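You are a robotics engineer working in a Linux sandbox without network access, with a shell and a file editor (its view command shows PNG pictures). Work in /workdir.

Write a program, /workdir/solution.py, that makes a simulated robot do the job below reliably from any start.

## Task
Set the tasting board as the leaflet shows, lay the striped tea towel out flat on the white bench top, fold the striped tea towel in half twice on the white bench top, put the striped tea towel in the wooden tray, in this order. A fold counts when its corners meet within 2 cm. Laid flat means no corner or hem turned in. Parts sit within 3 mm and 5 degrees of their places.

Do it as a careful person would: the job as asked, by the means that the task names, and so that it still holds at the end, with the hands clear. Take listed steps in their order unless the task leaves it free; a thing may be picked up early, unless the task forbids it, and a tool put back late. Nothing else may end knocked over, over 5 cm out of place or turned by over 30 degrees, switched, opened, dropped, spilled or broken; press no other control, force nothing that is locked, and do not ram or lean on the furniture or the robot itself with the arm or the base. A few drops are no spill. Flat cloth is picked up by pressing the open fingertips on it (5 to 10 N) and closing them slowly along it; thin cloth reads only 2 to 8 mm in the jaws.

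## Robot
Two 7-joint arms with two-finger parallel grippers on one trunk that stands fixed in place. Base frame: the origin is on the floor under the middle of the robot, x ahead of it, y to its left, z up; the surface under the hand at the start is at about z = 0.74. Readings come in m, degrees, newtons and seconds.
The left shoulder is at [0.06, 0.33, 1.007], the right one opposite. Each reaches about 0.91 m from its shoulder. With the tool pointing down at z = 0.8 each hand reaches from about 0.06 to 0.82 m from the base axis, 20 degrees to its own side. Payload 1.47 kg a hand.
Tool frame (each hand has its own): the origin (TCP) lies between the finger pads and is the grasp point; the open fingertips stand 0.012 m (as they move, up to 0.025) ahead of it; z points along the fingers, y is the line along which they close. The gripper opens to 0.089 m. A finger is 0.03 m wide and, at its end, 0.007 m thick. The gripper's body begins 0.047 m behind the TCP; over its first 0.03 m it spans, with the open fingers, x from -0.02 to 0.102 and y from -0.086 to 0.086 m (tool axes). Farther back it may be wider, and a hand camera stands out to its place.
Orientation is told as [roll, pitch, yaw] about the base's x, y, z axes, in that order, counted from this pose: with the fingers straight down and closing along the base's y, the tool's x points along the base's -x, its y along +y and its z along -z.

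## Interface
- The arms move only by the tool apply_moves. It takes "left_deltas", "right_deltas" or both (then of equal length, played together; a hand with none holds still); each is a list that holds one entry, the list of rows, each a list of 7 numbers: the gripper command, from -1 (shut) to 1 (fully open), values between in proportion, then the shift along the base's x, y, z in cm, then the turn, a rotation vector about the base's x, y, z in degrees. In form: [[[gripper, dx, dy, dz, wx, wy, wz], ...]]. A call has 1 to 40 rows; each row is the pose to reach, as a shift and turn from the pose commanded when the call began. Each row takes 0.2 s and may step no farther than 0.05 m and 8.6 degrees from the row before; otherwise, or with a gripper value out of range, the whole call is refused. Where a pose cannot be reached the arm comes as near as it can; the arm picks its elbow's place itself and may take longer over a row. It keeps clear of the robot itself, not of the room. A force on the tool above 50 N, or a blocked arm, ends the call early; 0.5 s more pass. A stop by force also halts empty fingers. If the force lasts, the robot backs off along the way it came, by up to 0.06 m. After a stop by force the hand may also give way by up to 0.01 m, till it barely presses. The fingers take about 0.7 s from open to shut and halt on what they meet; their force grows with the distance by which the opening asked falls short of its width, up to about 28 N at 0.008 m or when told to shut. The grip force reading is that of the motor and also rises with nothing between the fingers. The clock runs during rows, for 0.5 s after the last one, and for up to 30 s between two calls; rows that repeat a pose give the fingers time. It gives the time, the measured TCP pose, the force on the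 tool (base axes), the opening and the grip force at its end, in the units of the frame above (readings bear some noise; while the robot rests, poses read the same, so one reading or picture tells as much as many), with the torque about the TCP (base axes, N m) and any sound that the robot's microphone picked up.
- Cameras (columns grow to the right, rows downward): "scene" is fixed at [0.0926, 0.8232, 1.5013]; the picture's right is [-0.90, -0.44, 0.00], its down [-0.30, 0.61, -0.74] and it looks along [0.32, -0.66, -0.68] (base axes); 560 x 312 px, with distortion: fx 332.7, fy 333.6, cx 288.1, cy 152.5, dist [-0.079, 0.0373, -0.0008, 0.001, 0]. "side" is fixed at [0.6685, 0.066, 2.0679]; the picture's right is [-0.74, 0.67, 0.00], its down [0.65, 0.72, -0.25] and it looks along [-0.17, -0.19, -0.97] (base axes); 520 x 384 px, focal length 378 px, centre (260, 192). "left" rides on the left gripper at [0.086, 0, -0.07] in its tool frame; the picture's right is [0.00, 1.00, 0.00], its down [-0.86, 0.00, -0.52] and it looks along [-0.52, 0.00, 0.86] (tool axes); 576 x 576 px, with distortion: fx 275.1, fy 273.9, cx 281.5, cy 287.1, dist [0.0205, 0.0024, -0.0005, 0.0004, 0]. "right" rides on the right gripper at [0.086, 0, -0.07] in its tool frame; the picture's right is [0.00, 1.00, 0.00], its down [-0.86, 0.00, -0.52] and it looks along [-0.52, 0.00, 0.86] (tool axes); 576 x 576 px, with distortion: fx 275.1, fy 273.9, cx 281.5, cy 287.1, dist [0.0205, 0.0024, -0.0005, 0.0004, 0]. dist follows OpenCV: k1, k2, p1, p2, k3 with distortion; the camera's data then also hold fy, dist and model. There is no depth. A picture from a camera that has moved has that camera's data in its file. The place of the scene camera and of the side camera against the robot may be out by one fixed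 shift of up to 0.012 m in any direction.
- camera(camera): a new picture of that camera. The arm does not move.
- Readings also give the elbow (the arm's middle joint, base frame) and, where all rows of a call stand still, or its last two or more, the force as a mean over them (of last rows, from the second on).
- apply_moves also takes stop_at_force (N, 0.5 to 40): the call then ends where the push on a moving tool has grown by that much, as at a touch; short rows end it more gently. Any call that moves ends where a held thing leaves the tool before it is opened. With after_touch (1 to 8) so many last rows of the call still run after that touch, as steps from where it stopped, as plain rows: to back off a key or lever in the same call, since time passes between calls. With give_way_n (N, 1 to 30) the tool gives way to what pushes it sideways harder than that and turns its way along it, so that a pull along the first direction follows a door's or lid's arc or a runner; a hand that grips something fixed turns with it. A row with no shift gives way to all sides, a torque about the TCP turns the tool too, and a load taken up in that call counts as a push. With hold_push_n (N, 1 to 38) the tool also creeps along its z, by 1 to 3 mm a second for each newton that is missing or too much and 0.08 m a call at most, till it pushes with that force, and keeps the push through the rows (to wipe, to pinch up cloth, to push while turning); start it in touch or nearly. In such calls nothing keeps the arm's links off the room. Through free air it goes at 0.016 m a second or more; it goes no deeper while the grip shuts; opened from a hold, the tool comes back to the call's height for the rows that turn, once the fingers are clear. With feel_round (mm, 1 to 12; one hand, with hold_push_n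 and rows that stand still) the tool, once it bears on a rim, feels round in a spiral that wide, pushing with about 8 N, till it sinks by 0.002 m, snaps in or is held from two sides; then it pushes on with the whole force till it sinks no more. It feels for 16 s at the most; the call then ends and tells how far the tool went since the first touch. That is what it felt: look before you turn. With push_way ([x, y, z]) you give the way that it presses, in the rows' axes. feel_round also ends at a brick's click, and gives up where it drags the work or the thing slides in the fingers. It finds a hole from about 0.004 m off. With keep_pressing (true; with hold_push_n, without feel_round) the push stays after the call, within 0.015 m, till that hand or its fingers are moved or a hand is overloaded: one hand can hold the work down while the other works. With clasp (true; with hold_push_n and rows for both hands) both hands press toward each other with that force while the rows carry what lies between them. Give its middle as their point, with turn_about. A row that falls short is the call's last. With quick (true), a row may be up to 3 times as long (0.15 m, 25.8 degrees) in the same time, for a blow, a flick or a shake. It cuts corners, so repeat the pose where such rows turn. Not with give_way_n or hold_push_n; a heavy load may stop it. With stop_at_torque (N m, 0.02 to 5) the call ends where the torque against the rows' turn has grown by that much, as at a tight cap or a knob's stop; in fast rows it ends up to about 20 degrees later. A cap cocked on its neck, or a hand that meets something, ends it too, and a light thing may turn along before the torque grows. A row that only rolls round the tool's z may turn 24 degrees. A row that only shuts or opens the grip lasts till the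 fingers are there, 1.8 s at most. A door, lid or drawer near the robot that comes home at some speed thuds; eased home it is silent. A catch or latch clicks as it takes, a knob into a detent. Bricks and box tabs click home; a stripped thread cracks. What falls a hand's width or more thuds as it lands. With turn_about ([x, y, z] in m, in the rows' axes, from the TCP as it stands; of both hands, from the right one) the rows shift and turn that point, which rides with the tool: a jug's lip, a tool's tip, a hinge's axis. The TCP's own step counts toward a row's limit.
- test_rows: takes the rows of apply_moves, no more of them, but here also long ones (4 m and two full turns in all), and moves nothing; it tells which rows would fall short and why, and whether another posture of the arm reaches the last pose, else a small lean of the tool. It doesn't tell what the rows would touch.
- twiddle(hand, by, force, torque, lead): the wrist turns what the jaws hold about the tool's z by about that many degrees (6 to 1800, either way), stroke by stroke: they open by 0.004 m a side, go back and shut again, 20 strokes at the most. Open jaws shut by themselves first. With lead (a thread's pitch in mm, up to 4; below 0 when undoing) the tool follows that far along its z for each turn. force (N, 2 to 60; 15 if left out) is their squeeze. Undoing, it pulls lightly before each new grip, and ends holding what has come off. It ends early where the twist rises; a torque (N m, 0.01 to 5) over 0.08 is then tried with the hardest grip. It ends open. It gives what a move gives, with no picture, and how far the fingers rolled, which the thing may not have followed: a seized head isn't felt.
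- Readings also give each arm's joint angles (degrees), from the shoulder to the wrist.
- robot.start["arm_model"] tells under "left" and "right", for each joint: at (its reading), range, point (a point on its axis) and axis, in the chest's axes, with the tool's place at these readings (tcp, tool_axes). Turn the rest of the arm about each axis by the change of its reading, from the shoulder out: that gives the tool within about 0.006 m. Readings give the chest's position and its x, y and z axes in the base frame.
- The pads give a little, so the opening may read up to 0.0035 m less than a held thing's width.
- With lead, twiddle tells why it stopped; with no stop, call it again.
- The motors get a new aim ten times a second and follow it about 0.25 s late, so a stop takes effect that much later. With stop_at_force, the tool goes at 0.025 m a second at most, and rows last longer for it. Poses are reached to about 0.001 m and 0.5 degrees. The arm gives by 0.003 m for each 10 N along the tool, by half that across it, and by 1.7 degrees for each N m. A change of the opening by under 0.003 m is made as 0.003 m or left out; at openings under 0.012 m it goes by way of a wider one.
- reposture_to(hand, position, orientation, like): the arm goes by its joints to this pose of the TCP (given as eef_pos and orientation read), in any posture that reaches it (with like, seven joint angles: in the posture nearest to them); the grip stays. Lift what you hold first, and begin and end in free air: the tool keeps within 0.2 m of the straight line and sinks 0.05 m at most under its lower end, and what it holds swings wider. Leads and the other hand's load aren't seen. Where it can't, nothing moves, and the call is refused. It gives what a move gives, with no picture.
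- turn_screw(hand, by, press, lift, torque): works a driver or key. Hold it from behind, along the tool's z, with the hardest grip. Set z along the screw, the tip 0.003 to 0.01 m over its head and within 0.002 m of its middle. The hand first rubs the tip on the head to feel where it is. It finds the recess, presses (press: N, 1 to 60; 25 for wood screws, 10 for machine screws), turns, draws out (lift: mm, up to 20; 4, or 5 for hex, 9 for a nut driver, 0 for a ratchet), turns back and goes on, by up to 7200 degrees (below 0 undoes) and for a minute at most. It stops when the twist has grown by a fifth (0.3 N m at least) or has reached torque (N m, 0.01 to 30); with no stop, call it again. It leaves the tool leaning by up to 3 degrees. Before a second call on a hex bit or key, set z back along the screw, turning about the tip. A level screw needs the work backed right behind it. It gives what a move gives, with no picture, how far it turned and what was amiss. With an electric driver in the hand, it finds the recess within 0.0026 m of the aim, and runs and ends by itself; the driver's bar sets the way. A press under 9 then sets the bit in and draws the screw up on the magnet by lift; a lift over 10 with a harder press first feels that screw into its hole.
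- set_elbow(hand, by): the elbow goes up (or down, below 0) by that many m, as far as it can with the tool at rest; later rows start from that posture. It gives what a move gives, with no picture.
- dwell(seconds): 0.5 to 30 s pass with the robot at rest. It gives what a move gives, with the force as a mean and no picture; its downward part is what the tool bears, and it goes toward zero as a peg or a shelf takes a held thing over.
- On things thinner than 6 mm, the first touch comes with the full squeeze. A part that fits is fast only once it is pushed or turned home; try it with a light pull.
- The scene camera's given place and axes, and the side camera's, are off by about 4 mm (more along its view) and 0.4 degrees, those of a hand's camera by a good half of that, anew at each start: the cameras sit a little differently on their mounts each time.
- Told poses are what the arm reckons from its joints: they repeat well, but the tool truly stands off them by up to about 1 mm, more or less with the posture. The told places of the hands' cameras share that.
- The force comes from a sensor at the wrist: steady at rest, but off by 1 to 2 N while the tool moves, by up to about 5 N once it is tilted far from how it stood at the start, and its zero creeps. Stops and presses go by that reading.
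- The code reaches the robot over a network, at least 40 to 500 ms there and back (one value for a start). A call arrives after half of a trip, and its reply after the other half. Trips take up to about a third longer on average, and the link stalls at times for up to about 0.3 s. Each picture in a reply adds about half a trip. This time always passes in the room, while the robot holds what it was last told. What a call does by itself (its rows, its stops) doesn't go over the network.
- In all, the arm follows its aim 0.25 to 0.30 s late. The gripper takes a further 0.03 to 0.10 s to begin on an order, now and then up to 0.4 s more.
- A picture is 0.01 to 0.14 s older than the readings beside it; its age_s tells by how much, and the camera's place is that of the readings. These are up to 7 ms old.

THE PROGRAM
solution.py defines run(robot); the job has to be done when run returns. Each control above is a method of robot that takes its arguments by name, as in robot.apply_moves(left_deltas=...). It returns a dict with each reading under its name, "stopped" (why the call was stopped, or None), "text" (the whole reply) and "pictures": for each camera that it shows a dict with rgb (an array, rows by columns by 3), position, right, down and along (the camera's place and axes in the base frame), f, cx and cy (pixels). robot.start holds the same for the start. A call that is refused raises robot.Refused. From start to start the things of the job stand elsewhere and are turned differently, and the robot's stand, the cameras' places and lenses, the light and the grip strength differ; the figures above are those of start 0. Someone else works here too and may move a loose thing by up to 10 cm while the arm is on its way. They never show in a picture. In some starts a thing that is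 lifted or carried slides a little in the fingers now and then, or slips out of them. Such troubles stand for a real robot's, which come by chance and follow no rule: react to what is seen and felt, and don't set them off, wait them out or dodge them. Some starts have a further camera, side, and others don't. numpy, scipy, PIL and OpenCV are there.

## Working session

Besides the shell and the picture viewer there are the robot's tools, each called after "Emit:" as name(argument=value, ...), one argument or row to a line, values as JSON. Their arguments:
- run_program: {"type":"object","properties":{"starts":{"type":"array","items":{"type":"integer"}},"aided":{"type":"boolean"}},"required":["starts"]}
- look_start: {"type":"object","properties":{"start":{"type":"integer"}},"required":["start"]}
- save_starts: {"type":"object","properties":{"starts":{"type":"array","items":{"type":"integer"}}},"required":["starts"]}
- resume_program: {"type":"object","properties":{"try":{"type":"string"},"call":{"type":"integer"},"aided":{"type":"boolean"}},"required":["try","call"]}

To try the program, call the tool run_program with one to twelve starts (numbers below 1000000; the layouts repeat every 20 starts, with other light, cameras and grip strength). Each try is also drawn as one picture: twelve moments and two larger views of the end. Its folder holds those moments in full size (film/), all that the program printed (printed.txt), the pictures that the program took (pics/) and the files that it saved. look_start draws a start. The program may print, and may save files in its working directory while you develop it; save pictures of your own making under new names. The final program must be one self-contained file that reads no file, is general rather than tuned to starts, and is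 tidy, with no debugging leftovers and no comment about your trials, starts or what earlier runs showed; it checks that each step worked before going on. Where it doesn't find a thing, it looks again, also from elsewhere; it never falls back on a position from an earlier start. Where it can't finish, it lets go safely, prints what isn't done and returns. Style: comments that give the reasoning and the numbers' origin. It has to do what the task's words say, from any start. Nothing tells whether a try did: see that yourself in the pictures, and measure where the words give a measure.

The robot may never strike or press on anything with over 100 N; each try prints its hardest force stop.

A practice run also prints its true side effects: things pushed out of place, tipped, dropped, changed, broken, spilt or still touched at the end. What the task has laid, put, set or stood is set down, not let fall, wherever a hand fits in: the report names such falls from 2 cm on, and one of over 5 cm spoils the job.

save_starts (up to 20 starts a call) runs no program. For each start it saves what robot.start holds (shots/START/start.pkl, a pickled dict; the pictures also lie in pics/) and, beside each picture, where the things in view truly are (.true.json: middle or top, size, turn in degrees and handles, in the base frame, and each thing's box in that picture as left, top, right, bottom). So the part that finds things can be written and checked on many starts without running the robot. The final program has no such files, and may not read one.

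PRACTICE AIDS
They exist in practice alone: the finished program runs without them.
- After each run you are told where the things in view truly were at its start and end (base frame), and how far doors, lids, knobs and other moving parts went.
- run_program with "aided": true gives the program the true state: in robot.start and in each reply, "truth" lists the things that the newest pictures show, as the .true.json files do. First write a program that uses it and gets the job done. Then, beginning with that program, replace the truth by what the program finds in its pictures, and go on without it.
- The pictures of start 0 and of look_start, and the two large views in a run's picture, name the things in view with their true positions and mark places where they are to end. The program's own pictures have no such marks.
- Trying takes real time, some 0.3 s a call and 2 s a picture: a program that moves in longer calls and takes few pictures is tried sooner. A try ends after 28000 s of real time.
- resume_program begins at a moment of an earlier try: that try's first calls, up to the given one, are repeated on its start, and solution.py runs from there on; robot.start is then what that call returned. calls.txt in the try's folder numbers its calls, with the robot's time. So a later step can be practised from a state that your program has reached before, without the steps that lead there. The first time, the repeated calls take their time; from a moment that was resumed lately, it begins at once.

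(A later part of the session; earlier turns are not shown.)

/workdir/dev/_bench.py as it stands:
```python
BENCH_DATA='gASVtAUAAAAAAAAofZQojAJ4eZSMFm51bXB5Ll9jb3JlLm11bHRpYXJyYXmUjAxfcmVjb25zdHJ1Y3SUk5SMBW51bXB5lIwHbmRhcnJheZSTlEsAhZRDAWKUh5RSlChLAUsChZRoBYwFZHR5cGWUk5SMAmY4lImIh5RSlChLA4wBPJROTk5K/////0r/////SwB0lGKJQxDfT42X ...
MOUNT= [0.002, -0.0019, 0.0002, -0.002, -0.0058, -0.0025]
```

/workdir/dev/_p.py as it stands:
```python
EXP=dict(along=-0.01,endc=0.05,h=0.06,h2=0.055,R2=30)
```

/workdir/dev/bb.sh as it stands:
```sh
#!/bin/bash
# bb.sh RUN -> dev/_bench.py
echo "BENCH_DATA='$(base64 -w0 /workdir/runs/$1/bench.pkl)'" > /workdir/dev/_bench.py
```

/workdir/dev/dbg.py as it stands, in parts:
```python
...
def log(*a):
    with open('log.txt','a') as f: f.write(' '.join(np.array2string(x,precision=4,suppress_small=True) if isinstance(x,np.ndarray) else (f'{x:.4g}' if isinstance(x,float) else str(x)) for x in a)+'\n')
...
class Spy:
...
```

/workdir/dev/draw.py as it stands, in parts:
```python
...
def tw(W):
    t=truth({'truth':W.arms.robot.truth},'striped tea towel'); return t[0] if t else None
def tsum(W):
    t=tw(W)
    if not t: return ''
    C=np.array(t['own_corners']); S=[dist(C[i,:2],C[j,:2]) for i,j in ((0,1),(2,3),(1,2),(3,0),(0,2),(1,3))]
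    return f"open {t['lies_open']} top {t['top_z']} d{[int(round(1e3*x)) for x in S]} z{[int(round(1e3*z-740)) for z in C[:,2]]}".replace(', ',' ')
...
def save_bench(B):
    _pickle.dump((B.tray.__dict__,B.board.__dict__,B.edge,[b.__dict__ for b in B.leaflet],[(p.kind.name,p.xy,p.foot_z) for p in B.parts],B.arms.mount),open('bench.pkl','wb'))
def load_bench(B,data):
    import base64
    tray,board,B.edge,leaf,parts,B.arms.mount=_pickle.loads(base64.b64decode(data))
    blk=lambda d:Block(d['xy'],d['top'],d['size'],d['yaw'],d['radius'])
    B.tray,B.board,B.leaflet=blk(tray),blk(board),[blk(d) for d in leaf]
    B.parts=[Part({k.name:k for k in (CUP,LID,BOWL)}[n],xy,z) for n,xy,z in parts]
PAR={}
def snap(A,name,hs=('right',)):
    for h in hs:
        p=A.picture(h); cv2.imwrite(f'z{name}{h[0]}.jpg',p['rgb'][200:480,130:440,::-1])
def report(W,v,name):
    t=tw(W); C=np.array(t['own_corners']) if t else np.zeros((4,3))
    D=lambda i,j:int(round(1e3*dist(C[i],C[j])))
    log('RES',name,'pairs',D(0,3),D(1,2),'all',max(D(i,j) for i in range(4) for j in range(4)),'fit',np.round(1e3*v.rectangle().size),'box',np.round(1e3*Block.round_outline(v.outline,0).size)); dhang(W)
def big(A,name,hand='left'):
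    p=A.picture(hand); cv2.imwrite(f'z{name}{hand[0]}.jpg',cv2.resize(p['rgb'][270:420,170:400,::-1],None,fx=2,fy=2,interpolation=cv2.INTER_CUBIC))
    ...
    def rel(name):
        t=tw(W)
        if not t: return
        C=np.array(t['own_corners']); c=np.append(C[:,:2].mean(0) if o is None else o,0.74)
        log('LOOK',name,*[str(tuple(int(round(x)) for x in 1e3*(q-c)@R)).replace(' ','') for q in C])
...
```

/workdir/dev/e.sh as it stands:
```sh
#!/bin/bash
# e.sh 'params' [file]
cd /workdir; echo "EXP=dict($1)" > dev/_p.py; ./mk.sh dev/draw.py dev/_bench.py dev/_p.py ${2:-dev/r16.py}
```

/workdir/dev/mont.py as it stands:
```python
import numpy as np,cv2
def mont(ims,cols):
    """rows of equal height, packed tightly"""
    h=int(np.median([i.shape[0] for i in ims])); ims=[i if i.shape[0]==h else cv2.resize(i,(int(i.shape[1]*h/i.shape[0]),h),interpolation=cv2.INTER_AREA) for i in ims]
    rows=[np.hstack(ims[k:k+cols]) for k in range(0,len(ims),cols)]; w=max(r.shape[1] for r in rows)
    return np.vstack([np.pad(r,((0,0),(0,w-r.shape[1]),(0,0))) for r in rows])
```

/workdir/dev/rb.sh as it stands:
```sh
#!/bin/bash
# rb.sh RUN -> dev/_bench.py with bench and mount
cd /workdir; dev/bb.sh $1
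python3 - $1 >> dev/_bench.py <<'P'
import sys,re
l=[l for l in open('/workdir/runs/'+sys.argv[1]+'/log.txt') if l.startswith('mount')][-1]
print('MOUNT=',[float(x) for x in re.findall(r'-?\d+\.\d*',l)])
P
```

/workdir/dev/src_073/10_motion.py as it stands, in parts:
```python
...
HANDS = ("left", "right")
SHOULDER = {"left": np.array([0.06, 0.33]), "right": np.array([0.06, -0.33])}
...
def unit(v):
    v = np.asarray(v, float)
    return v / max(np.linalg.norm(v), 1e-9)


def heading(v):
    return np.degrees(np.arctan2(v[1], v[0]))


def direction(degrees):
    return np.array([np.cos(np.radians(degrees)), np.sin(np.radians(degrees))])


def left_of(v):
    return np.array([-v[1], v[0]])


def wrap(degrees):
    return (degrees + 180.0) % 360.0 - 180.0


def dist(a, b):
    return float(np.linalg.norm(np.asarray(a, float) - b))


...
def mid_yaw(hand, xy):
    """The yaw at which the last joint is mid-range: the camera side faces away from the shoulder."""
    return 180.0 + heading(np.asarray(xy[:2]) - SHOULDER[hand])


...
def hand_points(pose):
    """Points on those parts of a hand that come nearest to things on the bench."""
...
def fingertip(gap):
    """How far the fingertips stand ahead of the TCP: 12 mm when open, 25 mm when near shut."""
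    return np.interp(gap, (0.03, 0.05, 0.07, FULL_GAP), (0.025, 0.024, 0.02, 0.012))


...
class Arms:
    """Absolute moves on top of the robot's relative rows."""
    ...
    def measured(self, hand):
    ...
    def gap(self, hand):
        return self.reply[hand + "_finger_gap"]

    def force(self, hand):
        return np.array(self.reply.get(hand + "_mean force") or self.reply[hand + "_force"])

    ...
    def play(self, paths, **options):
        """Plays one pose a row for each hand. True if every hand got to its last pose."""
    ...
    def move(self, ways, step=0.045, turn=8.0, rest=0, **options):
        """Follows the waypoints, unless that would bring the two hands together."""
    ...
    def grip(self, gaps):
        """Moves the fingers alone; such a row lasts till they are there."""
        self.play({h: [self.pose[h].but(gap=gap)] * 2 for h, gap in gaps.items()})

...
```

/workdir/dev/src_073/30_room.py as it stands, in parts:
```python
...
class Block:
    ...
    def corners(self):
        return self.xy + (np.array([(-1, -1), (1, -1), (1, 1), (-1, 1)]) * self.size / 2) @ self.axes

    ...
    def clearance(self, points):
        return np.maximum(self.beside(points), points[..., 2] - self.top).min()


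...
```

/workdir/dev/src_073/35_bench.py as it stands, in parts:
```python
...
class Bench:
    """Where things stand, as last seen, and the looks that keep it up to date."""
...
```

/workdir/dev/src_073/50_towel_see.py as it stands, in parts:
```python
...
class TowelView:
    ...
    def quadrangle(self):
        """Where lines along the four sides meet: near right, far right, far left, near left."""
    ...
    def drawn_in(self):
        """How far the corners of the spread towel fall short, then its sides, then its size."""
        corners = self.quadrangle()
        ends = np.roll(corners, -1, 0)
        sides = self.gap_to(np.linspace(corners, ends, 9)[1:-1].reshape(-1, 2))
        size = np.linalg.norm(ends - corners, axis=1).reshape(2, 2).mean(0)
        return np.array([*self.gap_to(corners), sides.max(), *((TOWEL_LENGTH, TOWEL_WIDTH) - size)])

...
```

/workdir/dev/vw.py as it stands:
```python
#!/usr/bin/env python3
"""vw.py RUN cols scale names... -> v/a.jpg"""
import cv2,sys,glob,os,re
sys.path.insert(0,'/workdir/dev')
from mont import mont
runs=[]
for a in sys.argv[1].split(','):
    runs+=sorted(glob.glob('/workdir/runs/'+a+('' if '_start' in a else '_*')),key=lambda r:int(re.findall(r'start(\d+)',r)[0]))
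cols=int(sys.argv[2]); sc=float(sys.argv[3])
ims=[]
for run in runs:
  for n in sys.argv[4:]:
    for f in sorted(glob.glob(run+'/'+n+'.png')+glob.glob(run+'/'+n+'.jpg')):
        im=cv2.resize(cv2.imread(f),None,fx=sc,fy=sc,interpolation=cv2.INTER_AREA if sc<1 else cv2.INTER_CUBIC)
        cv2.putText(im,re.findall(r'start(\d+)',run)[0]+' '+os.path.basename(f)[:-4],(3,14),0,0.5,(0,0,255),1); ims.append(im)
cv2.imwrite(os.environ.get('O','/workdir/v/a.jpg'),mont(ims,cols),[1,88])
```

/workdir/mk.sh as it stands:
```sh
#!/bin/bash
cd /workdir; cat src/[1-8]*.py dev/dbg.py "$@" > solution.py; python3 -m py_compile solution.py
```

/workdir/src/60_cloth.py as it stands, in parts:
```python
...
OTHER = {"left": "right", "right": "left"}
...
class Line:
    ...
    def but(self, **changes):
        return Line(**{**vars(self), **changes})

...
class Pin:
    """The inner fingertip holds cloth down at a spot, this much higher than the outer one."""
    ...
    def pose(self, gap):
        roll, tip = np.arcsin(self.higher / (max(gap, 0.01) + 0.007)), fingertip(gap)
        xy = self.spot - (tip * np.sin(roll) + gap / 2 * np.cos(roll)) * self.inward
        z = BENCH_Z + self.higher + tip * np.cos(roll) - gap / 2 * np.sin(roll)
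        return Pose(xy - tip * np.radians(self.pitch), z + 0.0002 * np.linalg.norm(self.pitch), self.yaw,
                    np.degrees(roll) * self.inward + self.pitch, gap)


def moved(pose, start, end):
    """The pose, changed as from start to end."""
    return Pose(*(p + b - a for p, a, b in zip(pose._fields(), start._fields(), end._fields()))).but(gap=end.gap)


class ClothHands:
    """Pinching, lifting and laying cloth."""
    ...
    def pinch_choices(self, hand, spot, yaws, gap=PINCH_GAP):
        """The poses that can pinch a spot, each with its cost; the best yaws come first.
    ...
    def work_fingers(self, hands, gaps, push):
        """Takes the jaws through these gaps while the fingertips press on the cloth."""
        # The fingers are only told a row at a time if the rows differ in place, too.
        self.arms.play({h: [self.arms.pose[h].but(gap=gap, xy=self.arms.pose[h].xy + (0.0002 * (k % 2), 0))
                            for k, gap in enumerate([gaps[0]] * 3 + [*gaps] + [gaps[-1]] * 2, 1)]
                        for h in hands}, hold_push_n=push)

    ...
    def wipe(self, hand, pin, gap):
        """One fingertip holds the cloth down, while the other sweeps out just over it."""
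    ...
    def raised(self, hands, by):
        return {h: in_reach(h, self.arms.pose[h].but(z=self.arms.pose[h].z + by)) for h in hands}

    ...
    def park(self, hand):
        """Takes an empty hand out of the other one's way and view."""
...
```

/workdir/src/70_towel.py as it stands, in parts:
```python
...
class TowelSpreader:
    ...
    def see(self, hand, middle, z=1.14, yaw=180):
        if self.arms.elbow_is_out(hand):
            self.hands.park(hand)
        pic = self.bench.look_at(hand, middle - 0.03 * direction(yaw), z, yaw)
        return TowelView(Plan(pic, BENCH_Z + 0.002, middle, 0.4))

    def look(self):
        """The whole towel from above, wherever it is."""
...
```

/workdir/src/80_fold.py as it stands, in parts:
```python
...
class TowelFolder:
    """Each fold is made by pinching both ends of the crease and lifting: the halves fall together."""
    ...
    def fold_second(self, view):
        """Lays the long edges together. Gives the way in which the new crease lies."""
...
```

```bash
cd /workdir && cat > dev/r22.py <<'E'
def cop(A,h,zero):
    F=A.force(h)-zero[h][0]; T=np.array(A.reply[h+'_ft_torque'])-zero[h][1]+np.cross([0,0,fingertip(A.gap(h))],F)
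    c=np.array([-T[1],T[0]])/max(F[2],1); y=left_of(direction(A.pose[h].yaw))
    return F[2],c@y,c@direction(A.pose[h].yaw),y
def two(H,poses):
    A=H.arms; zero={h:(A.force(h),np.array(A.reply[h+'_ft_torque'])) for h in poses}
    def say(n): log('LOOK',n,*[f"{h[0]} g{A.gap(h)} F{cop(A,h,zero)[0]:.1f} cop {1e3*cop(A,h,zero)[1]:.0f},{1e3*cop(A,h,zero)[2]:.0f} lean {np.round(A.measured(h).lean@cop(A,h,zero)[3],2)} z{A.measured(h).z}" for h in poses])
    log('zero',*[z[1] for z in zero.values()])
    A.play({h:[A.pose[h]]*6 for h in poses},hold_push_n=PAR['push']); say('press')
    for _ in range(PAR['level']):
        rows={}
        for h in poses:
            F,c,_,y=cop(A,h,zero)
            # swinging the fingertips toward the loaded finger lifts that finger
            rows[h]=[A.pose[h].but(lean=A.pose[h].lean+PAR['k']*F*c*y)]*4
        A.play(rows,hold_push_n=PAR['push']); say('level')
    g=poses['left'].gap
    for i,(end,push) in enumerate(PAR['stages']):
        H.work_fingers(poses,np.linspace(g,end,int(round((g-end)/0.007))+1),push); g=end
        say(f's{i}'); H.rel(f's{i}'); big(A,f'3{i}')
        if PAR['rpics']: big(A,f'3{i}','right')
    A.grip(dict.fromkeys(poses,0.0)); log('pinched',*[A.gap(h) for h in poses])
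ClothHands.pinch_two_layers=two
def run(robot):
    S=Spy(robot); A=Arms(S); B=Bench(A); load_bench(B,BENCH_DATA); save_bench(B); A.mount['right']=np.array(MOUNT)
    PAR.update(push=15,level=0,k=2.5,stages=((0.022,15),(0.0,2)),rpics=1); PAR.update(EXP)
    try:
        W=TowelSpreader(B); log('TOWEL call',S.n,EXP)
        F=TowelFolder(W); H=W.hands
        v=W.look(); report(W,v,'f1'); way=F.fold_second(v); v=W.look(); report(W,v,'f2')
    except Exception as e:
        import traceback; log(traceback.format_exc())
E
dev/rb.sh 086_start2; dev/e.sh 'level=3,stages=((0.037,15),(0.022,15),(0.0,2))' dev/r22.py; cat dev/rs.sh dev/rs.py
```

```text
#!/bin/bash
# digest + montage of the last run
cd /workdir; R=$(ls -d runs/* | tail -1 | sed 's/runs.//; s/_start.*//'); date +%T; dev/tl.sh $R | sed 's/corners \[[^]]*\]/\n  C/g; s/ call [0-9]*//; s/ d\[[^]]*\] z\[[^]]*\] area [0-9.]*//' | grep -v "^TOWEL\|^---"; python3 dev/vw.py $R ${1:-6} ${2:-0.85} "${@:3}" 2>/dev/null
def scoop_pose(pin,inward,yaw,gap,thick,z0):
    """pin: where the inner fingertip's edge bears; z0: the level of the outer fingertip"""
    roll=np.arcsin(thick/(max(gap,0.008)+0.007)); ft=fingertip(gap)
    return Pose(pin-(ft*np.sin(roll)+gap/2*np.cos(roll))*inward,z0+thick+ft*np.cos(roll)-gap/2*np.sin(roll),yaw,np.degrees(roll)*inward,gap)
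def scoop(F,spots,strip,thick,push,clear=0.008,extra=0.0008,near=False):
    """spots: hand -> (edge point, inward, yaw)"""
    A,H=F.arms,F.hands; gap=strip+clear; Z=BENCH_Z-0.001
    first={h:scoop_pose(e+strip*w,w,y,gap,thick,Z) for h,(e,w,y) in spots.items()}
    if near: A.move({h:[p.but(z=p.z+0.025),p.but(z=p.z+0.006)] for h,p in first.items()},step=0.02,rest=1)
    else: H.approach({h:p.but(z=p.z-0.006) for h,p in first.items()})
    A.play({h:[A.pose[h]]*8 for h in spots},hold_push_n=push)
    log('down',*[x for h in spots for x in (round(1e3*(A.pose[h].z-first[h].z),1),A.force(h)[2],np.round(A.reply[h+'_ft_torque'][:2]@left_of(spots[h][1]),3))])
    n=int(np.ceil((gap-0.008)/0.0045)); gaps=list(np.linspace(gap,0.008,n+1))
    rows={}
    for h,(e,w,y) in spots.items():
        P=[scoop_pose(e+strip*w,w,y,g,thick+extra*min(1,2*k/n),Z) for k,g in enumerate(gaps)]; P+=[P[-1].but(xy=P[-1].xy+0.002*w)]*3
        G=[gap,gap]+gaps[1:]+[0,0]
        a=A.pose[h]; rows[h]=[p.but(xy=p.xy-first[h].xy+a.xy,z=p.z-first[h].z+a.z,lean=p.lean-first[h].lean+a.lean,gap=g) for p,g in zip(P,G+[0])]
    for _ in range(4):
        if A.play(rows,hold_push_n=push): break
        k=min(sum(p.gap>A.gap(h)+0.001 for p in rows[h]) for h in spots)
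        log('stop',*[A.gap(h) for h in spots])
        rows={h:[A.pose[h].but(gap=A.gap(h)-0.0005,z=r[k].z-0.001)]*3+r[k:] for h,r in rows.items()}
    log('scooped',*[A.gap(h) for h in spots])
def tc(W):
    return np.array(tw(W)['own_corners'])
W0=[]
def fold_over(F,shape,strip=0.028,push=12,thick=0.0035,inset=0.017,over=-0.022,h=0.8,inward=None,turn=18):
    A,H,W=F.arms,F.hands,F.spreader
    out=shape.axes[0]*np.sign(shape.axes[0,0]); inward=-left_of(out) if inward is None else inward
    near=shape.xy-shape.size[1]/2*inward; half=shape.size[0]/2-inset
    spots={'left':(near+half*out,inward,wind('left',near,heading(out)+180)),'right':(near-(half+0.002)*out-0.002*inward,direction(heading(inward)+turn),wind('right',near,heading(out)+turn))}
    C=tc(W); R=np.array([[*inward,0],[*out,0],[0,0,1]]).T; o=np.append(shape.xy+shape.size[1]/2*inward+shape.size[0]/2*out,0.74)
    far=(C[:,:2]-shape.xy)@inward>0; i=sorted(range(4),key=lambda k:(not far[k],C[k,2]*(1 if far[k] else -1)))
    rel=lambda name:log('LOOK',name,*[str(tuple(int(round(x)) for x in 1e3*(q-o)@R)).replace(' ','') for q in tc(W)[i]])
    rel('before'); scoop(F,spots,strip,thick,push); rel('shut'); big(A,'1'); big(A,'1','right')
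    line=Line.through(A.pose,{'left':180.,'right':0.}); start=line.middle; D=shape.size[1]-strip+over+0.002
    at=lambda a,dz=0:line.but(flips={'left':180.,'right':turn*np.cos(np.radians(a))},middle=start+D/2*(1-np.cos(np.radians(a)))*inward).holding(TOUCH_Z+0.004+dz+h*D/2*np.sin(np.radians(a)))
    H.follow([at(a) for a in (20,45,70,90)],step=0.02,rest=1); rel('top'); log(A.gap('left'),A.gap('right')); snap(A,'2',HANDS)
    H.follow([at(a,0.008) for a in (110,135,160,180)],step=0.015,rest=1); rel('end'); big(A,'3'); big(A,'3','right')
    A.play({h:[in_reach(h,A.pose[h].but(gap=g,xy=A.pose[h].xy+g/2*inward)) for g in (0.015,0.03,0.045,0.045)] for h in HANDS}); rel('open'); big(A,'4'); big(A,'4','right')
    A.move(H.raised(HANDS,0.04),step=0.02,rest=1); rel('off'); big(A,'5'); big(A,'5','right')
    return -inward
```

Emit:
resume_program(
  try="086_start2",
  call=180,
  aided=true,
)

```text
start 2: the program ran to its end; ended at 499 s after 39 calls; force stops 0; side effects: none; picture: runs/087_start2/film.png
truly, at the start (base frame, m): tasting board middle [0.524, 0.218, 0.749], turned 111.0 degrees; brewing cup middle [0.6, 0.39, 0.768], turned -112.0 degrees; china lid middle [0.47, 0.443, 0.754], turned 97.0 degrees; tasting bowl middle [0.287, 0.215, 0.759], turned -52.0 degrees; tasting bowl middle [0.314, 0.353, 0.759], turned -100.0 degrees; tasting bowl middle [0.309, 0.104, 0.759], turned 147.0 degrees; striped tea towel middle [0.501, -0.055, 0.759], its own corners [[0.401, -0.017, 0.741], [0.473, -0.082, 0.741], [0.61, -0.013, 0.741], [0.494, 0.02, 0.741]], 24% lying open; white bench top top [0.596, -0.06, 0.74], turned -90.0 degrees; towel tray top [0.436, -0.42, 0.745], turned -90.0 degrees; wooden tray middle [0.436, -0.42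, 0.752], turned -90.0 degrees; leaflet middle [0.781, 0.266, 0.873], turned -91.0 degrees
truly, at the end (base frame, m): tasting board middle [0.524, 0.218, 0.749], turned 111.0 degrees; brewing cup middle [0.505, 0.171, 0.779], turned -139.0 degrees; china lid middle [0.504, 0.172, 0.814], turned 97.0 degrees; tasting bowl middle [0.57, 0.197, 0.771], turned -167.0 degrees; tasting bowl middle [0.479, 0.239, 0.771], turned -27.0 degrees; tasting bowl middle [0.544, 0.264, 0.771], turned 174.0 degrees; striped tea towel middle [0.51, -0.114, 0.744], its own corners [[0.619, -0.072, 0.749], [0.62, -0.075, 0.753], [0.618, -0.06, 0.751], [0.606, -0.06, 0.748]], 28% lying open; white bench top top [0.596, -0.06, 0.74], turned -90.0 degrees; towel tray top [0.436, -0.42, 0.745], turned -90.0 degrees
```

```bash
cd /workdir && ls -d runs/08* | tail -3; grep -vE "^  #" runs/087_start2/log.txt | cut -c1-200; python3 dev/vw.py 087 4 0.85 'z3[012]l' 'z33l' 'z3[012]r'
```

```text
runs/086_start2
runs/086_start4
runs/087_start2
TOWEL call 0 {'level': 3, 'stages': ((0.037, 15), (0.022, 15), (0.0, 2))}
LOOK 1 call 2 open 0.51 top 0.752 d[297 295 4 5 300 292] z[1 1 3 3] area 0.05685 
RES f1 pairs 5 5 all 300 fit [196. 291.] box [199. 298.]
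   corners [ 0.53  -0.033  0.742] (-131,74,-1) (127,-74,-1) (131,-72,1) (-127,71,1)
LOOK before (-153,-2,1) (145,0,1) (147,4,3) (-148,-3,3)
own -1.4 -2.3
zero [ 0.    0.04 -0.01] [-0.01 -0.02  0.01]
LOOK press l g0.0537 F11.7 cop -29,-8 lean -0.1 z0.7652 r g0.0531 F12.1 cop 19,-1 lean 0.3 z0.764
LOOK level l g0.0537 F15.1 cop -8,-7 lean -0.5 z0.7652 r g0.0531 F13.8 cop 10,-0 lean 0.6 z0.7639
LOOK level l g0.0537 F15.6 cop -9,-5 lean -0.5 z0.7652 r g0.0531 F14.4 cop 4,0 lean 0.7 z0.7638
LOOK level l g0.0537 F15.1 cop -4,-8 lean -0.8 z0.7649 r g0.0531 F14.5 cop 4,2 lean 0.7 z0.7638
LOOK s0 l g0.0369 F16.2 cop -1,-7 lean -0.5 z0.7676 r g0.0375 F14.3 cop -12,-1 lean 0.7 z0.7661
LOOK s0 (-139,1,1) (141,2,1) (143,5,3) (-134,1,3)
LOOK s1 l g0.0225 F15.3 cop 3,-8 lean -0.2 z0.7684 r g0.0225 F15.2 cop -6,-1 lean 0.4 z0.7671
LOOK s1 (-131,2,1) (136,2,1) (139,5,3) (-126,2,3)
LOOK s2 l g0.0084 F2.5 cop -27,-10 lean -1.7 z0.7702 r g0.0039 F0.8 cop 9,-1 lean 1.2 z0.7676
LOOK s2 (-133,1,1) (130,1,1) (132,4,3) (-127,1,3)
pinched 0.0084 0.0039
LOOK up (-8,-2,31) (10,-5,31) (4,6,40) (-12,-1,41)
track 0.01 8
LOOK hanging (-5,1,7) (13,4,10) (4,-7,21) (-12,1,16)
0.0039 0.0036
LOOK off (5,3,9) (8,5,13) (-1,-7,11) (-12,-1,8)
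LOOK 2 call 39 open 0.28 top 0.761 d[3 12 15 18 12 21] z[9 13 11 8] area 0.02823 
RES f2 pairs 18 15 all 21 fit [144. 198.] box [148. 202.]
   corners [ 0.616 -0.067  0.75 ] (3,-5,-1) (4,-8,3) (2,7,1) (-10,7,-2)
```

View /workdir/v/a.jpg

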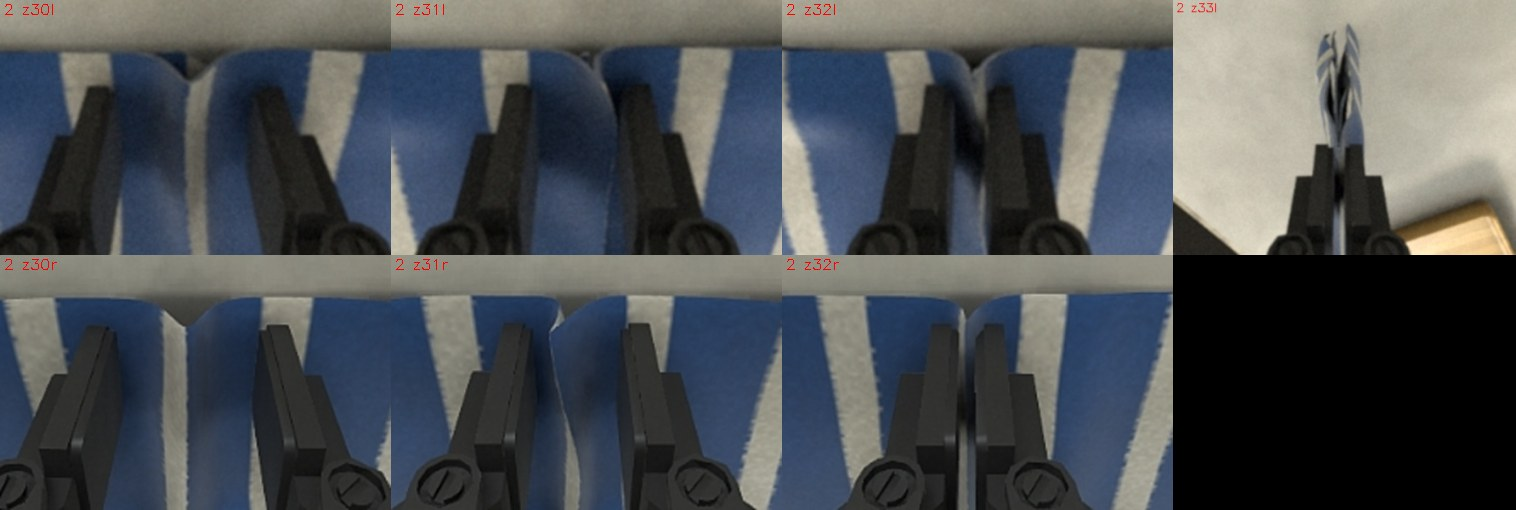

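```bash
cd /workdir && dev/e.sh 'level=2,k=3.0,stages=((0.038,15),(0.02,3),(0.0,3))' dev/r22.py; cat > dev/d.sh <<'E'
#!/bin/bash
cd /workdir; R=$(ls -d runs/* | tail -1); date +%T; grep -vE "^  #|^TOWEL|^zero|^track|^LOOK [0-9]|^   corners|^RES f1" $R/log.txt | cut -c1-200
E
chmod +x dev/d.sh
```

```text
(no output)
```

Emit:
resume_program(
  try="086_start2",
  call=180,
  aided=true,
)

```text
start 2: the program ran to its end; ended at 500 s after 39 calls; force stops 0; side effects: none; picture: runs/088_start2/film.png
truly, at the start (base frame, m): tasting board middle [0.524, 0.218, 0.749], turned 111.0 degrees; brewing cup middle [0.6, 0.39, 0.768], turned -112.0 degrees; china lid middle [0.47, 0.443, 0.754], turned 97.0 degrees; tasting bowl middle [0.287, 0.215, 0.759], turned -52.0 degrees; tasting bowl middle [0.314, 0.353, 0.759], turned -100.0 degrees; tasting bowl middle [0.309, 0.104, 0.759], turned 147.0 degrees; striped tea towel middle [0.501, -0.055, 0.759], its own corners [[0.401, -0.017, 0.741], [0.473, -0.082, 0.741], [0.61, -0.013, 0.741], [0.494, 0.02, 0.741]], 24% lying open; white bench top top [0.596, -0.06, 0.74], turned -90.0 degrees; towel tray top [0.436, -0.42, 0.745], turned -90.0 degrees; wooden tray middle [0.436, -0.42, 0.752], turned -90.0 degrees; leaflet middle [0.781, 0.266, 0.873], turned -91.0 degrees
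truly, at the end (base frame, m): tasting board middle [0.524, 0.218, 0.749], turned 111.0 degrees; brewing cup middle [0.505, 0.171, 0.779], turned -139.0 degrees; china lid middle [0.504, 0.172, 0.814], turned 97.0 degrees; tasting bowl middle [0.57, 0.197, 0.771], turned -167.0 degrees; tasting bowl middle [0.479, 0.239, 0.771], turned -27.0 degrees; tasting bowl middle [0.544, 0.264, 0.771], turned 174.0 degrees; striped tea towel middle [0.51, -0.113, 0.744], its own corners [[0.621, -0.072, 0.745], [0.621, -0.072, 0.748], [0.619, -0.062, 0.747], [0.609, -0.058, 0.744]], 27% lying open; white bench top top [0.596, -0.06, 0.74], turned -90.0 degrees; towel tray top [0.436, -0.42, 0.745], turned -90.0 degrees
```

```bash
cd /workdir && dev/d.sh; python3 dev/vw.py 088 4 0.85 'z3[012]l' 'z33l' 'z3[012]r' 'o02'
```

```text
22:27:12
LOOK before (-153,-2,1) (145,0,1) (147,4,3) (-148,-3,3)
own -1.4 -2.2
LOOK press l g0.0537 F11.4 cop -26,-16 lean 0.0 z0.7653 r g0.0531 F11.4 cop 11,1 lean 0.1 z0.7641
LOOK level l g0.0537 F14.8 cop -7,-8 lean -0.6 z0.7652 r g0.0531 F14.4 cop 6,2 lean 0.3 z0.764
LOOK level l g0.0537 F15.2 cop -7,-7 lean -0.6 z0.7652 r g0.0537 F15.1 cop 7,-1 lean 0.5 z0.764
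LOOK s0 l g0.0384 F15.8 cop 3,-12 lean -0.4 z0.7672 r g0.0384 F14.8 cop -4,1 lean 0.2 z0.7661
LOOK s0 (-141,2,1) (141,2,1) (143,4,3) (-135,1,3)
LOOK s1 l g0.0195 F3.3 cop -16,-23 lean -1.1 z0.7689 r g0.0192 F2.9 cop 2,10 lean 0.7 z0.7679
LOOK s1 (-135,0,1) (130,2,1) (133,5,3) (-130,-2,3)
LOOK s2 l g0.0075 F3.5 cop -20,-11 lean -1.2 z0.7706 r g0.0039 F2.7 cop 11,2 lean 0.7 z0.7673
LOOK s2 (-134,1,1) (130,2,1) (132,4,3) (-125,1,3)
pinched 0.0075 0.0039
LOOK up (-4,-2,29) (14,-5,33) (10,5,38) (-11,-3,42)
LOOK hanging (-6,1,9) (12,3,13) (7,-5,21) (-12,1,19)
0.0039 0.0039
LOOK off (6,3,5) (6,3,8) (-1,-4,7) (-11,-3,4)
RES f2 pairs 18 10 all 19 fit [142. 198.] box [145. 200.]
```

View /workdir/v/a.jpg

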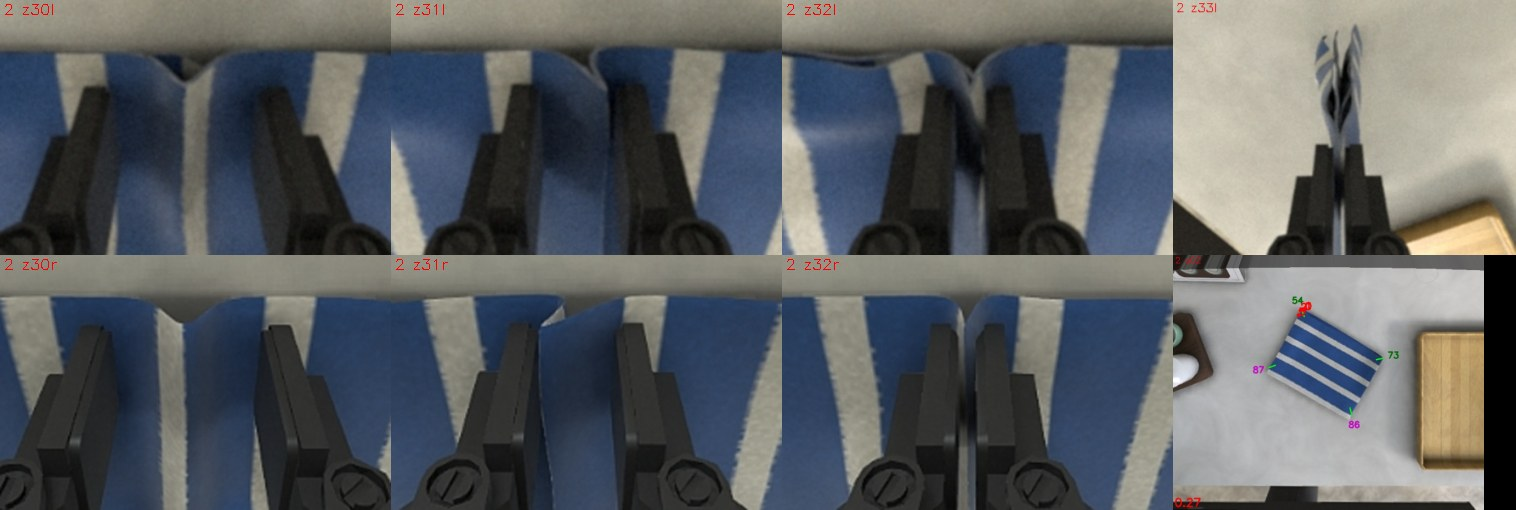

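```bash
cd /workdir && cat > dev/r23.py <<'E'
def zs(W,n): log('LOOK',n,tsum(W))
def wipe_at(W,view,k,lack,higher,push=8):
    self=W; corners=view.quadrangle()
    inward = unit(unit(corners[k - 1] - corners[k]) + unit(corners[k - 3] - corners[k]))
    spot, gap = corners[k] + (2 * lack + 0.032) * inward, min(2 * lack + 0.045, 0.086)
    for hand in sorted(HANDS, key=lambda h: dist(SHOULDER[h], spot)):
        yaws = sorted((heading(inward) + 90, heading(inward) - 90), key=lambda y: abs(wrap(y - mid_yaw(hand, spot))))
        pins = [Pin(spot, inward, p.yaw, higher, p.lean) for _, p in self.hands.pinch_choices(hand, spot - gap / 2 * inward, yaws, gap)]
        pins = [pin for pin in pins if self.bench.clearance(hand_points(pin.pose(gap))) > 0.004]
        if pins:
            self.hands.park(OTHER[hand]); self.hands.wipe(hand, pins[0], gap); return hand,pins[0],gap
def run(robot):
    S=Spy(robot); A=Arms(S); B=Bench(A); load_bench(B,BENCH_DATA); save_bench(B)
    PAR.update(tmax=9999,taut=1.2); PAR.update(EXP)
    try:
        W=TowelSpreader(B); log('TOWEL call',S.n,EXP)
        F=TowelFolder(W); H=W.hands
        v=W.look(); log('faults',np.round(1e3*v.drawn_in()))
        for yaw in (270,90):
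            u=W.see('right',v.centre,1.13,yaw); log('faults',yaw,np.round(1e3*u.drawn_in()))
        c=np.array(tw(W)['own_corners'])[PAR['c'],:2]; k=int(np.argmin(np.linalg.norm(v.quadrangle()-c,axis=1))); log('k',k)
        hand,pin,gap=wipe_at(W,v,k,0.016,-0.002); snap(A,'1',[hand]); zs(W,'wiped')
        S.dwell(seconds=5); snap(A,'2',[hand]); zs(W,'later')
        # press the flap flat
        pin2=Pin(pin.spot,pin.inward,pin.yaw,0.0,pin.pitch)
        gaps=np.linspace(0.014,0.05,10); first=pin2.pose(gaps[0])
        A.move({hand:first.but(z=first.z+0.05)}); A.move({hand:first.but(z=first.z+0.005)},step=0.012,rest=2)
        A.play({hand:[A.pose[hand]]*8},hold_push_n=4)
        path=[moved(A.pose[hand],first,pin2.pose(g)) for g in gaps]
        A.play({hand:[p.but(gap=g,xy=p.xy+(0.0002*(j%2),0)) for j,(p,g) in enumerate(zip(path+path[-1:],[gaps[0],*gaps]))]},hold_push_n=4)
        A.play({hand:[A.pose[hand]]*25},hold_push_n=30); snap(A,'3',[hand]); zs(W,'pressed')
        A.move(H.raised([hand],0.05),step=0.02,rest=3); snap(A,'4',[hand]); zs(W,'off')
        v=W.look(); log('faults',np.round(1e3*v.drawn_in()))
    except Exception as e:
        import traceback; log(traceback.format_exc())
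E
dev/bb.sh 086_start18; dev/e.sh 'c=1' dev/r23.py; sed -n '176,179p' runs/086_start18/calls.txt; grep -vE "^  #" runs/086_start17/log.txt | awk '/^TOWEL/{p=1} p' | head -32 | cut -c1-130
```

```text
176 427.4 s apply_moves
177 430.5 s apply_moves
178 430.7 s camera
179 432.8 s apply_moves
TOWEL call 96 origin [ 0.3122 -0.306 ]
LOOK 1 call 105 open 0.25 top 0.792 d[82 126 163 83 203 91] z[1 1 13 18] area 0.0252 
take l 58 yaw 135
   is c0@28
pinched 0.0129
trail l
LOOK 2 call 114 open 0.31 top 0.831 d[150 153 195 173 326 68] z[51 1 1 1] area 0.02943 
take r 88 yaw 55
   is c2@36
pinched 0.0033
span 0.374 l0u r0c
trail r
LOOK 3 call 129 open 0.36 top 0.821 d[90 142 263 216 350 138] z[1 1 36 1] area 0.03852 
take l 91 yaw 292
   is c0@2
pinched 0.0023
span 0.3838 r0c l180c
LOOK 4 call 142 open 0.45 top 0.794 d[237 96 290 333 399 195] z[26 1 20 1] area 0.04796 
take r 91 yaw 148
   is c1@4
pinched 0.0026
span 0.2373 l90c r0c
LOOK 5 call 157 open 0.77 top 0.748 d[279 278 325 275 405 412] z[-112 -78 1 1] area 0.08048 
slide 0.1197 2
LOOK 6 call 167 open 0.99 top 0.749 d[293 278 396 380 496 466] z[6 1 1 1] area 0.1103 
WIPE 2 l 0.01109
LOOK 7 call 179 open 1.0 top 0.75 d[294 278 396 380 496 467] z[6 1 1 1] area 0.1104 
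faults [ 2.  1. 10.  1.  4.  6.  8.]
HEM lay_out
   is c0@12 c1@6
pinched 0.002 0.0023
LOOK 8 call 194 open 0.83 top 0.749 d[286 279 334 308 436 419] z[-79 -67 1 1] area 0.08788 
```

Emit:
resume_program(
  try="086_start18",
  call=177,
  aided=true,
)

```text
start 18: the program ran to its end; ended at 485 s after 25 calls; force stops 1, the hardest at 50 N; side effects: none; picture: runs/089_start18/film.png
truly, at the start (base frame, m): tasting board middle [0.503, 0.227, 0.749], turned -136.0 degrees; brewing cup middle [0.421, 0.39, 0.768], turned -24.0 degrees; china lid middle [0.303, 0.38, 0.754], turned -175.0 degrees; tasting bowl middle [0.287, 0.04, 0.759], turned -82.0 degrees; tasting bowl middle [0.589, 0.411, 0.759], turned 178.0 degrees; tasting bowl middle [0.253, 0.223, 0.759], turned -89.0 degrees; striped tea towel middle [0.394, -0.056, 0.755], its own corners [[0.299, -0.063, 0.741], [0.381, -0.094, 0.741], [0.497, 0.015, 0.741], [0.384, 0.078, 0.741]], 28% lying open; white bench top top [0.546, -0.06, 0.74], turned -90.0 degrees; towel tray top [0.386, -0.42, 0.745], turned -90.0 degrees; wooden tray middle [0.386, -0.42, 0.752], turned -90.0 degrees; leaflet middle [0.754, 0.171, 0.873], turned -92.0 degrees
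truly, at the end (base frame, m): tasting board middle [0.503, 0.226, 0.749], turned -136.0 degrees; brewing cup middle [0.553, 0.226, 0.779], turned -23.0 degrees; china lid middle [0.553, 0.225, 0.814], turned -176.0 degrees; tasting bowl middle [0.452, 0.226, 0.771], turned -60.0 degrees; tasting bowl middle [0.5, 0.176, 0.771], turned 112.0 degrees; tasting bowl middle [0.505, 0.276, 0.771], turned -180.0 degrees; striped tea towel middle [0.4, -0.152, 0.742], its own corners [[0.187, -0.03, 0.745], [0.238, -0.29, 0.741], [0.613, -0.277, 0.741], [0.578, 0.012, 0.742]], 97% lying open; white bench top top [0.546, -0.06, 0.74], turned -90.0 degrees; towel tray top [0.384, -0.427, 0.745], turned -88.0 degrees
```

```bash
cd /workdir; grep -vE "^  #" runs/089_start18/log.txt | cut -c1-200; python3 dev/vw.py 089 3 1.0 'o01' 'z[1-4]*' 'o02'
```

```text
TOWEL call 0 {'c': 1}
LOOK 1 call 2 open 0.99 top 0.762 d[274 293 387 393 494 470] z[5 22 1 2] area 0.1116 
faults [5. 4. 1. 2. 4. 2. 7.]
faults 270 [3. 5. 1. 2. 3. 2. 6.]
faults 90 [11.  4.  1.  2.  3.  2.  7.]
k 0
LOOK wiped open 0.99 top 0.753 d[288 292 390 395 493 483] z[5 13 1 2]
LOOK later open 0.99 top 0.753 d[288 292 390 395 493 483] z[5 13 1 2]
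LOOK pressed open 0.96 top 0.766 d[258 291 361 393 492 438] z[5 0 1 2]
LOOK off open 0.97 top 0.762 d[265 291 375 393 492 455] z[5 1 1 2]
LOOK 2 call 25 open 0.97 top 0.762 d[265 291 375 393 492 455] z[5 1 1 2] area 0.1111 
faults [32.  3.  2.  4. 18.  2.  5.]
```

View /workdir/v/a.jpg

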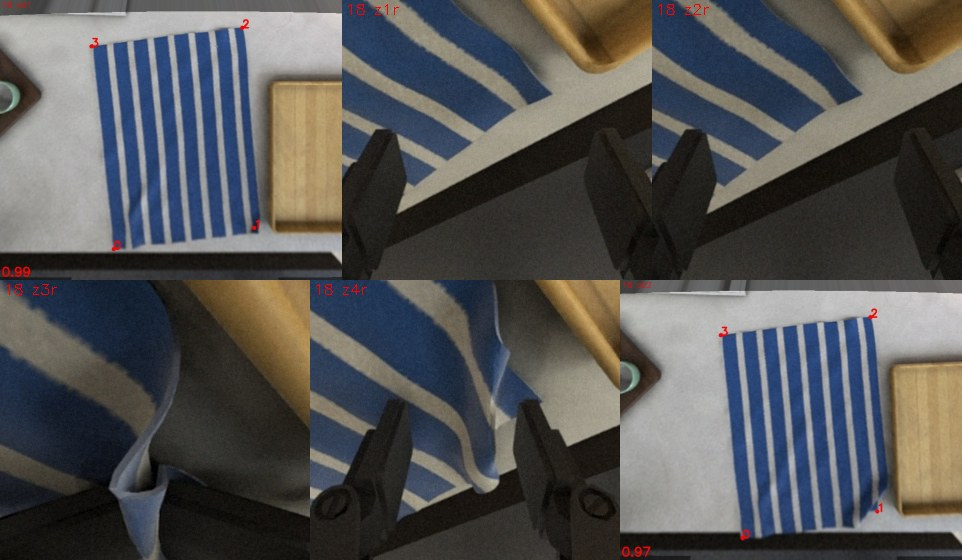

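```bash
cd /workdir; grep -E "^  #" runs/089_start18/log.txt | sed -n '7,24p' | sed -E 's/J\[[^]]*\]//' | cut -c1-330; cat src/35_bench.py
```

```text
  #7 445.6s/916 apply  r n9 [0.276, -0.3101, 0.8996] [5.6, -7.2, 140.4] F[1.0, 0.6, -0.2] g0.0137/0.0  
  #8 448.4s/919 apply  r n9 [0.2792, -0.2504, 0.773] [5.7, -7.2, 140.3] F[0.4, 0.3, 0.0] g0.0137/0.0  
  #9 451.2s/923 apply {'hold_push_n': 8} r n10 [0.2805, -0.2488, 0.7675] [5.2, -7.0, 140.3] F[-0.04, 1.57, 6.72] g0.014/0.2  
  #10 456.1s/936 apply {'hold_push_n': 8} r n18 [0.2577, -0.2753, 0.7575] [0.8, -6.8, 140.9] F[1.6, 2.5, 5.3] g0.0785/1.4  
  #11 457.7s/939 apply  r n4 [0.2559, -0.2758, 0.8055] [1.2, -7.0, 140.8] F[0.4, 0.4, -0.4] g0.0776/0.0  
  #12 camera right
  #13 463.8s/943 dwell {'seconds': 5} 
  #14 camera right
  #15 465.3s/945 apply  r n2 [0.2764, -0.2522, 0.8146] [0.8, -7.2, 140.4] F[0.5, 0.6, -0.2] g0.0137/0.1  
  #16 467.5s/947 apply  r n7 [0.2762, -0.2527, 0.7687] [0.8, -7.3, 140.5] F[0.57, 0.43, -0.37] g0.0137/0.0  
  #17 469.9s/952 apply {'hold_push_n': 4} r n8 [0.2767, -0.2525, 0.768] [0.7, -7.1, 140.4] F[0.82, -0.09, 3.77] g0.0137/0.1  
  #18 473.1s/958 apply {'hold_push_n': 4} r n11 [0.2642, -0.2666, 0.7658] [0.7, -7.4, 140.5] F[-0.2, 1.0, 4.0] g0.05/0.2  
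  #19 477.9s/973 apply {'hold_push_n': 30} r n25 [0.2644, -0.2627, 0.7286] [-0.3, -6.5, 140.4] F[-0.61, -0.21, 19.68] g0.0727/7.6  stops so far: 1, the hardest at 50 N stopped in row 21 (right hand): the force on the tool passed its limit at 50 N (the readings are from after the stop); the commanded pose is now the measured one 
  #20 camera right
  #21 479.6s/982 apply  r n7 [0.2646, -0.262, 0.7779] [-0.2, -6.5, 140.4] F[0.3, 0.5, -0.6] g0.05/0.1  stops so far: 1, the hardest at 50 N stopped in row 5 (right hand): the held thing left the tool; the commanded pose is now the measured one 
  #22 camera right
  #23 481.6s/985 apply  r n4 [0.2642, -0.2621, 0.8698] [-0.2, -6.5, 140.4] F[1.2, 0.6, -0.7] g0.0488/0.1  stops so far: 1, the hardest at 50 N 
  #24 484.8s/988 apply  r n12 [0.4579, -0.1227, 1.1397] [0.2, 0.0, 179.9] F[0.86, 0.42, -0.24] g0.0887/0.0  stops so far: 1, the hardest at 50 N 


class Part:
    def __init__(self, kind, xy, foot_z):
        self.kind, self.xy, self.foot_z = kind, xy, foot_z

    @property
    def block(self):
        return Block(self.xy, self.foot_z + self.kind.height, radius=0.0295)


class Bench:
    """Where things stand, as last seen, and the looks that keep it up to date."""

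    def __init__(self, arms):
        self.arms = arms
        self.tray = self.board = self.edge = self.leaflet = None
        self.parts = []

    def blocks(self, without=None):
        known = [self.tray, self.board, *(self.leaflet or [])]
        return [b for b in known if b] + [p.block for p in self.parts if p is not without]

    def clearance(self, points, without=None):
        return min([b.clearance(points) for b in self.blocks(without)], default=1.0)

    def rise(self, hands, z=CLEAR_Z):
        """Lifts these hands straight up, if they are lower than z."""
        low = {h: in_reach(h, self.arms.pose[h].but(z=z)) for h in hands
               if self.arms.pose[h].z < z - 0.005}
        if low:
            self.arms.move(low)

    def travel(self, poses, rest=0):
        """Takes empty hands to these poses, over everything that stands on the bench."""
        self.rise(poses)
        for z in np.arange(CLEAR_Z, 1.09, 0.035):
            ways = {h: [in_reach(h, p.but(z=max(p.z, z))) for p in (self.arms.pose[h], goal)]
                    for h, goal in poses.items()}
            if all(self.clearance(hand_points(a.toward(b, t))) > 0.01
                   for a, b in ways.values() for t in np.linspace(0.1, 0.9, 9)):
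                break
        self.arms.move({h: way + [in_reach(h, poses[h])] for h, way in ways.items()}, rest=rest)

    def look_at(self, hand, xy, z, yaw):
        """A picture with xy some 12 degrees off straight down, mid-way in the free field."""
        ahead = CAMERA_OUT - 0.21 * (z + CAMERA_UP - BENCH_Z)
        self.travel({hand: Pose(xy + ahead * direction(yaw), z, yaw)}, rest=2)
        return self.arms.picture(hand)

    def survey(self):
        # Both cameras turn inward: that is the short way round from the start, at a height
        # above the leaflet.
        self.arms.move({h: in_reach(h, p.but(z=1.08, gap=FULL_GAP)) for h, p in self.arms.pose.items()})
        self.travel({"left": Pose((0.43, 0.12), 1.08, 90), "right": Pose((0.43, -0.42), 1.08, 270)}, 2)
        self.find_tray(self.arms.picture("right"))
        for count, pic in enumerate(self.left_views()):
            if count and self.board and self.edge and self.leaflet and self.all_parts_seen():
                break
        if not (self.board and self.edge):
            raise Failed("the board or the bench's edge was not found")
        # With no leaflet in sight, nothing behind the board counts as free.
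        self.leaflet = self.leaflet or [Block(self.board.xy + (0.29, 0.0), 1.0, (0.3, 0.6))]

    def left_views(self):
        """Pictures of the left part of the bench from ever new places, each taken in."""
        for xy, z, yaw in (((0.43, 0.12), 1.08, 90), ((0.43, 0.36), 1.08, 90), ((0.55, 0.25), 1.06, 30),
                           ((0.42, -0.05), 1.04, 90), ((0.35, 0.2), 1.0, 180), ((0.35, 0.42), 1.0, 180),
                           ((0.58, 0.4), 1.03, 180), ((0.56, 0.12), 1.03, 180)):
            self.travel({"left": Pose(xy, z, yaw)}, rest=2)
            pic = self.arms.picture("left")
            self.board = find_board(pic) or self.board
            self.edge = self.edge or find_front_edge(pic, self.tray)
            if self.board:
                self.leaflet = self.leaflet or find_leaflet(pic, self.board)
            if self.leaflet:
                self.note_parts(pic)
            yield pic

    def find_tray(self, pic):
        for y in (-0.55, -0.35, -0.6, -0.45):
            tray, whole = find_tray(pic)
            if whole:
                self.tray = tray
                return
            pic = self.look_at("right", tray.xy if tray else np.array([0.45, y]), 1.08,
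                               self.arms.pose["right"].yaw)
        raise Failed("the tray was not found")

    def note_parts(self, pic, centre=None, reach=0.45):
        """Takes in the loose parts that this picture shows."""
        for kind in (BOWL, CUP, LID):
            for xy in find_rings(pic, kind, BENCH_Z, centre, reach):
                # The leaflet has prints of all parts: whatever is seen through it is not there.
                sight = np.linspace(pic["position"], (*xy, BENCH_Z + kind.rim), 30)
                if self.board.beside(xy) > 0.01 and all(b.clearance(sight) > 0 for b in self.leaflet):
                    self.note(Part(kind, xy, BENCH_Z))

    def note(self, part):
        """A part replaces whatever was thought to stand in its place."""
        self.parts = [p for p in self.parts
                      if dist(p.xy, part.xy) > 0.04 or p.foot_z + 0.03 < part.foot_z] + [part]

    def all_parts_seen(self):
        kinds = [p.kind for p in self.parts]
        return CUP in kinds and LID in kinds and kinds.count(BOWL) >= 3
```

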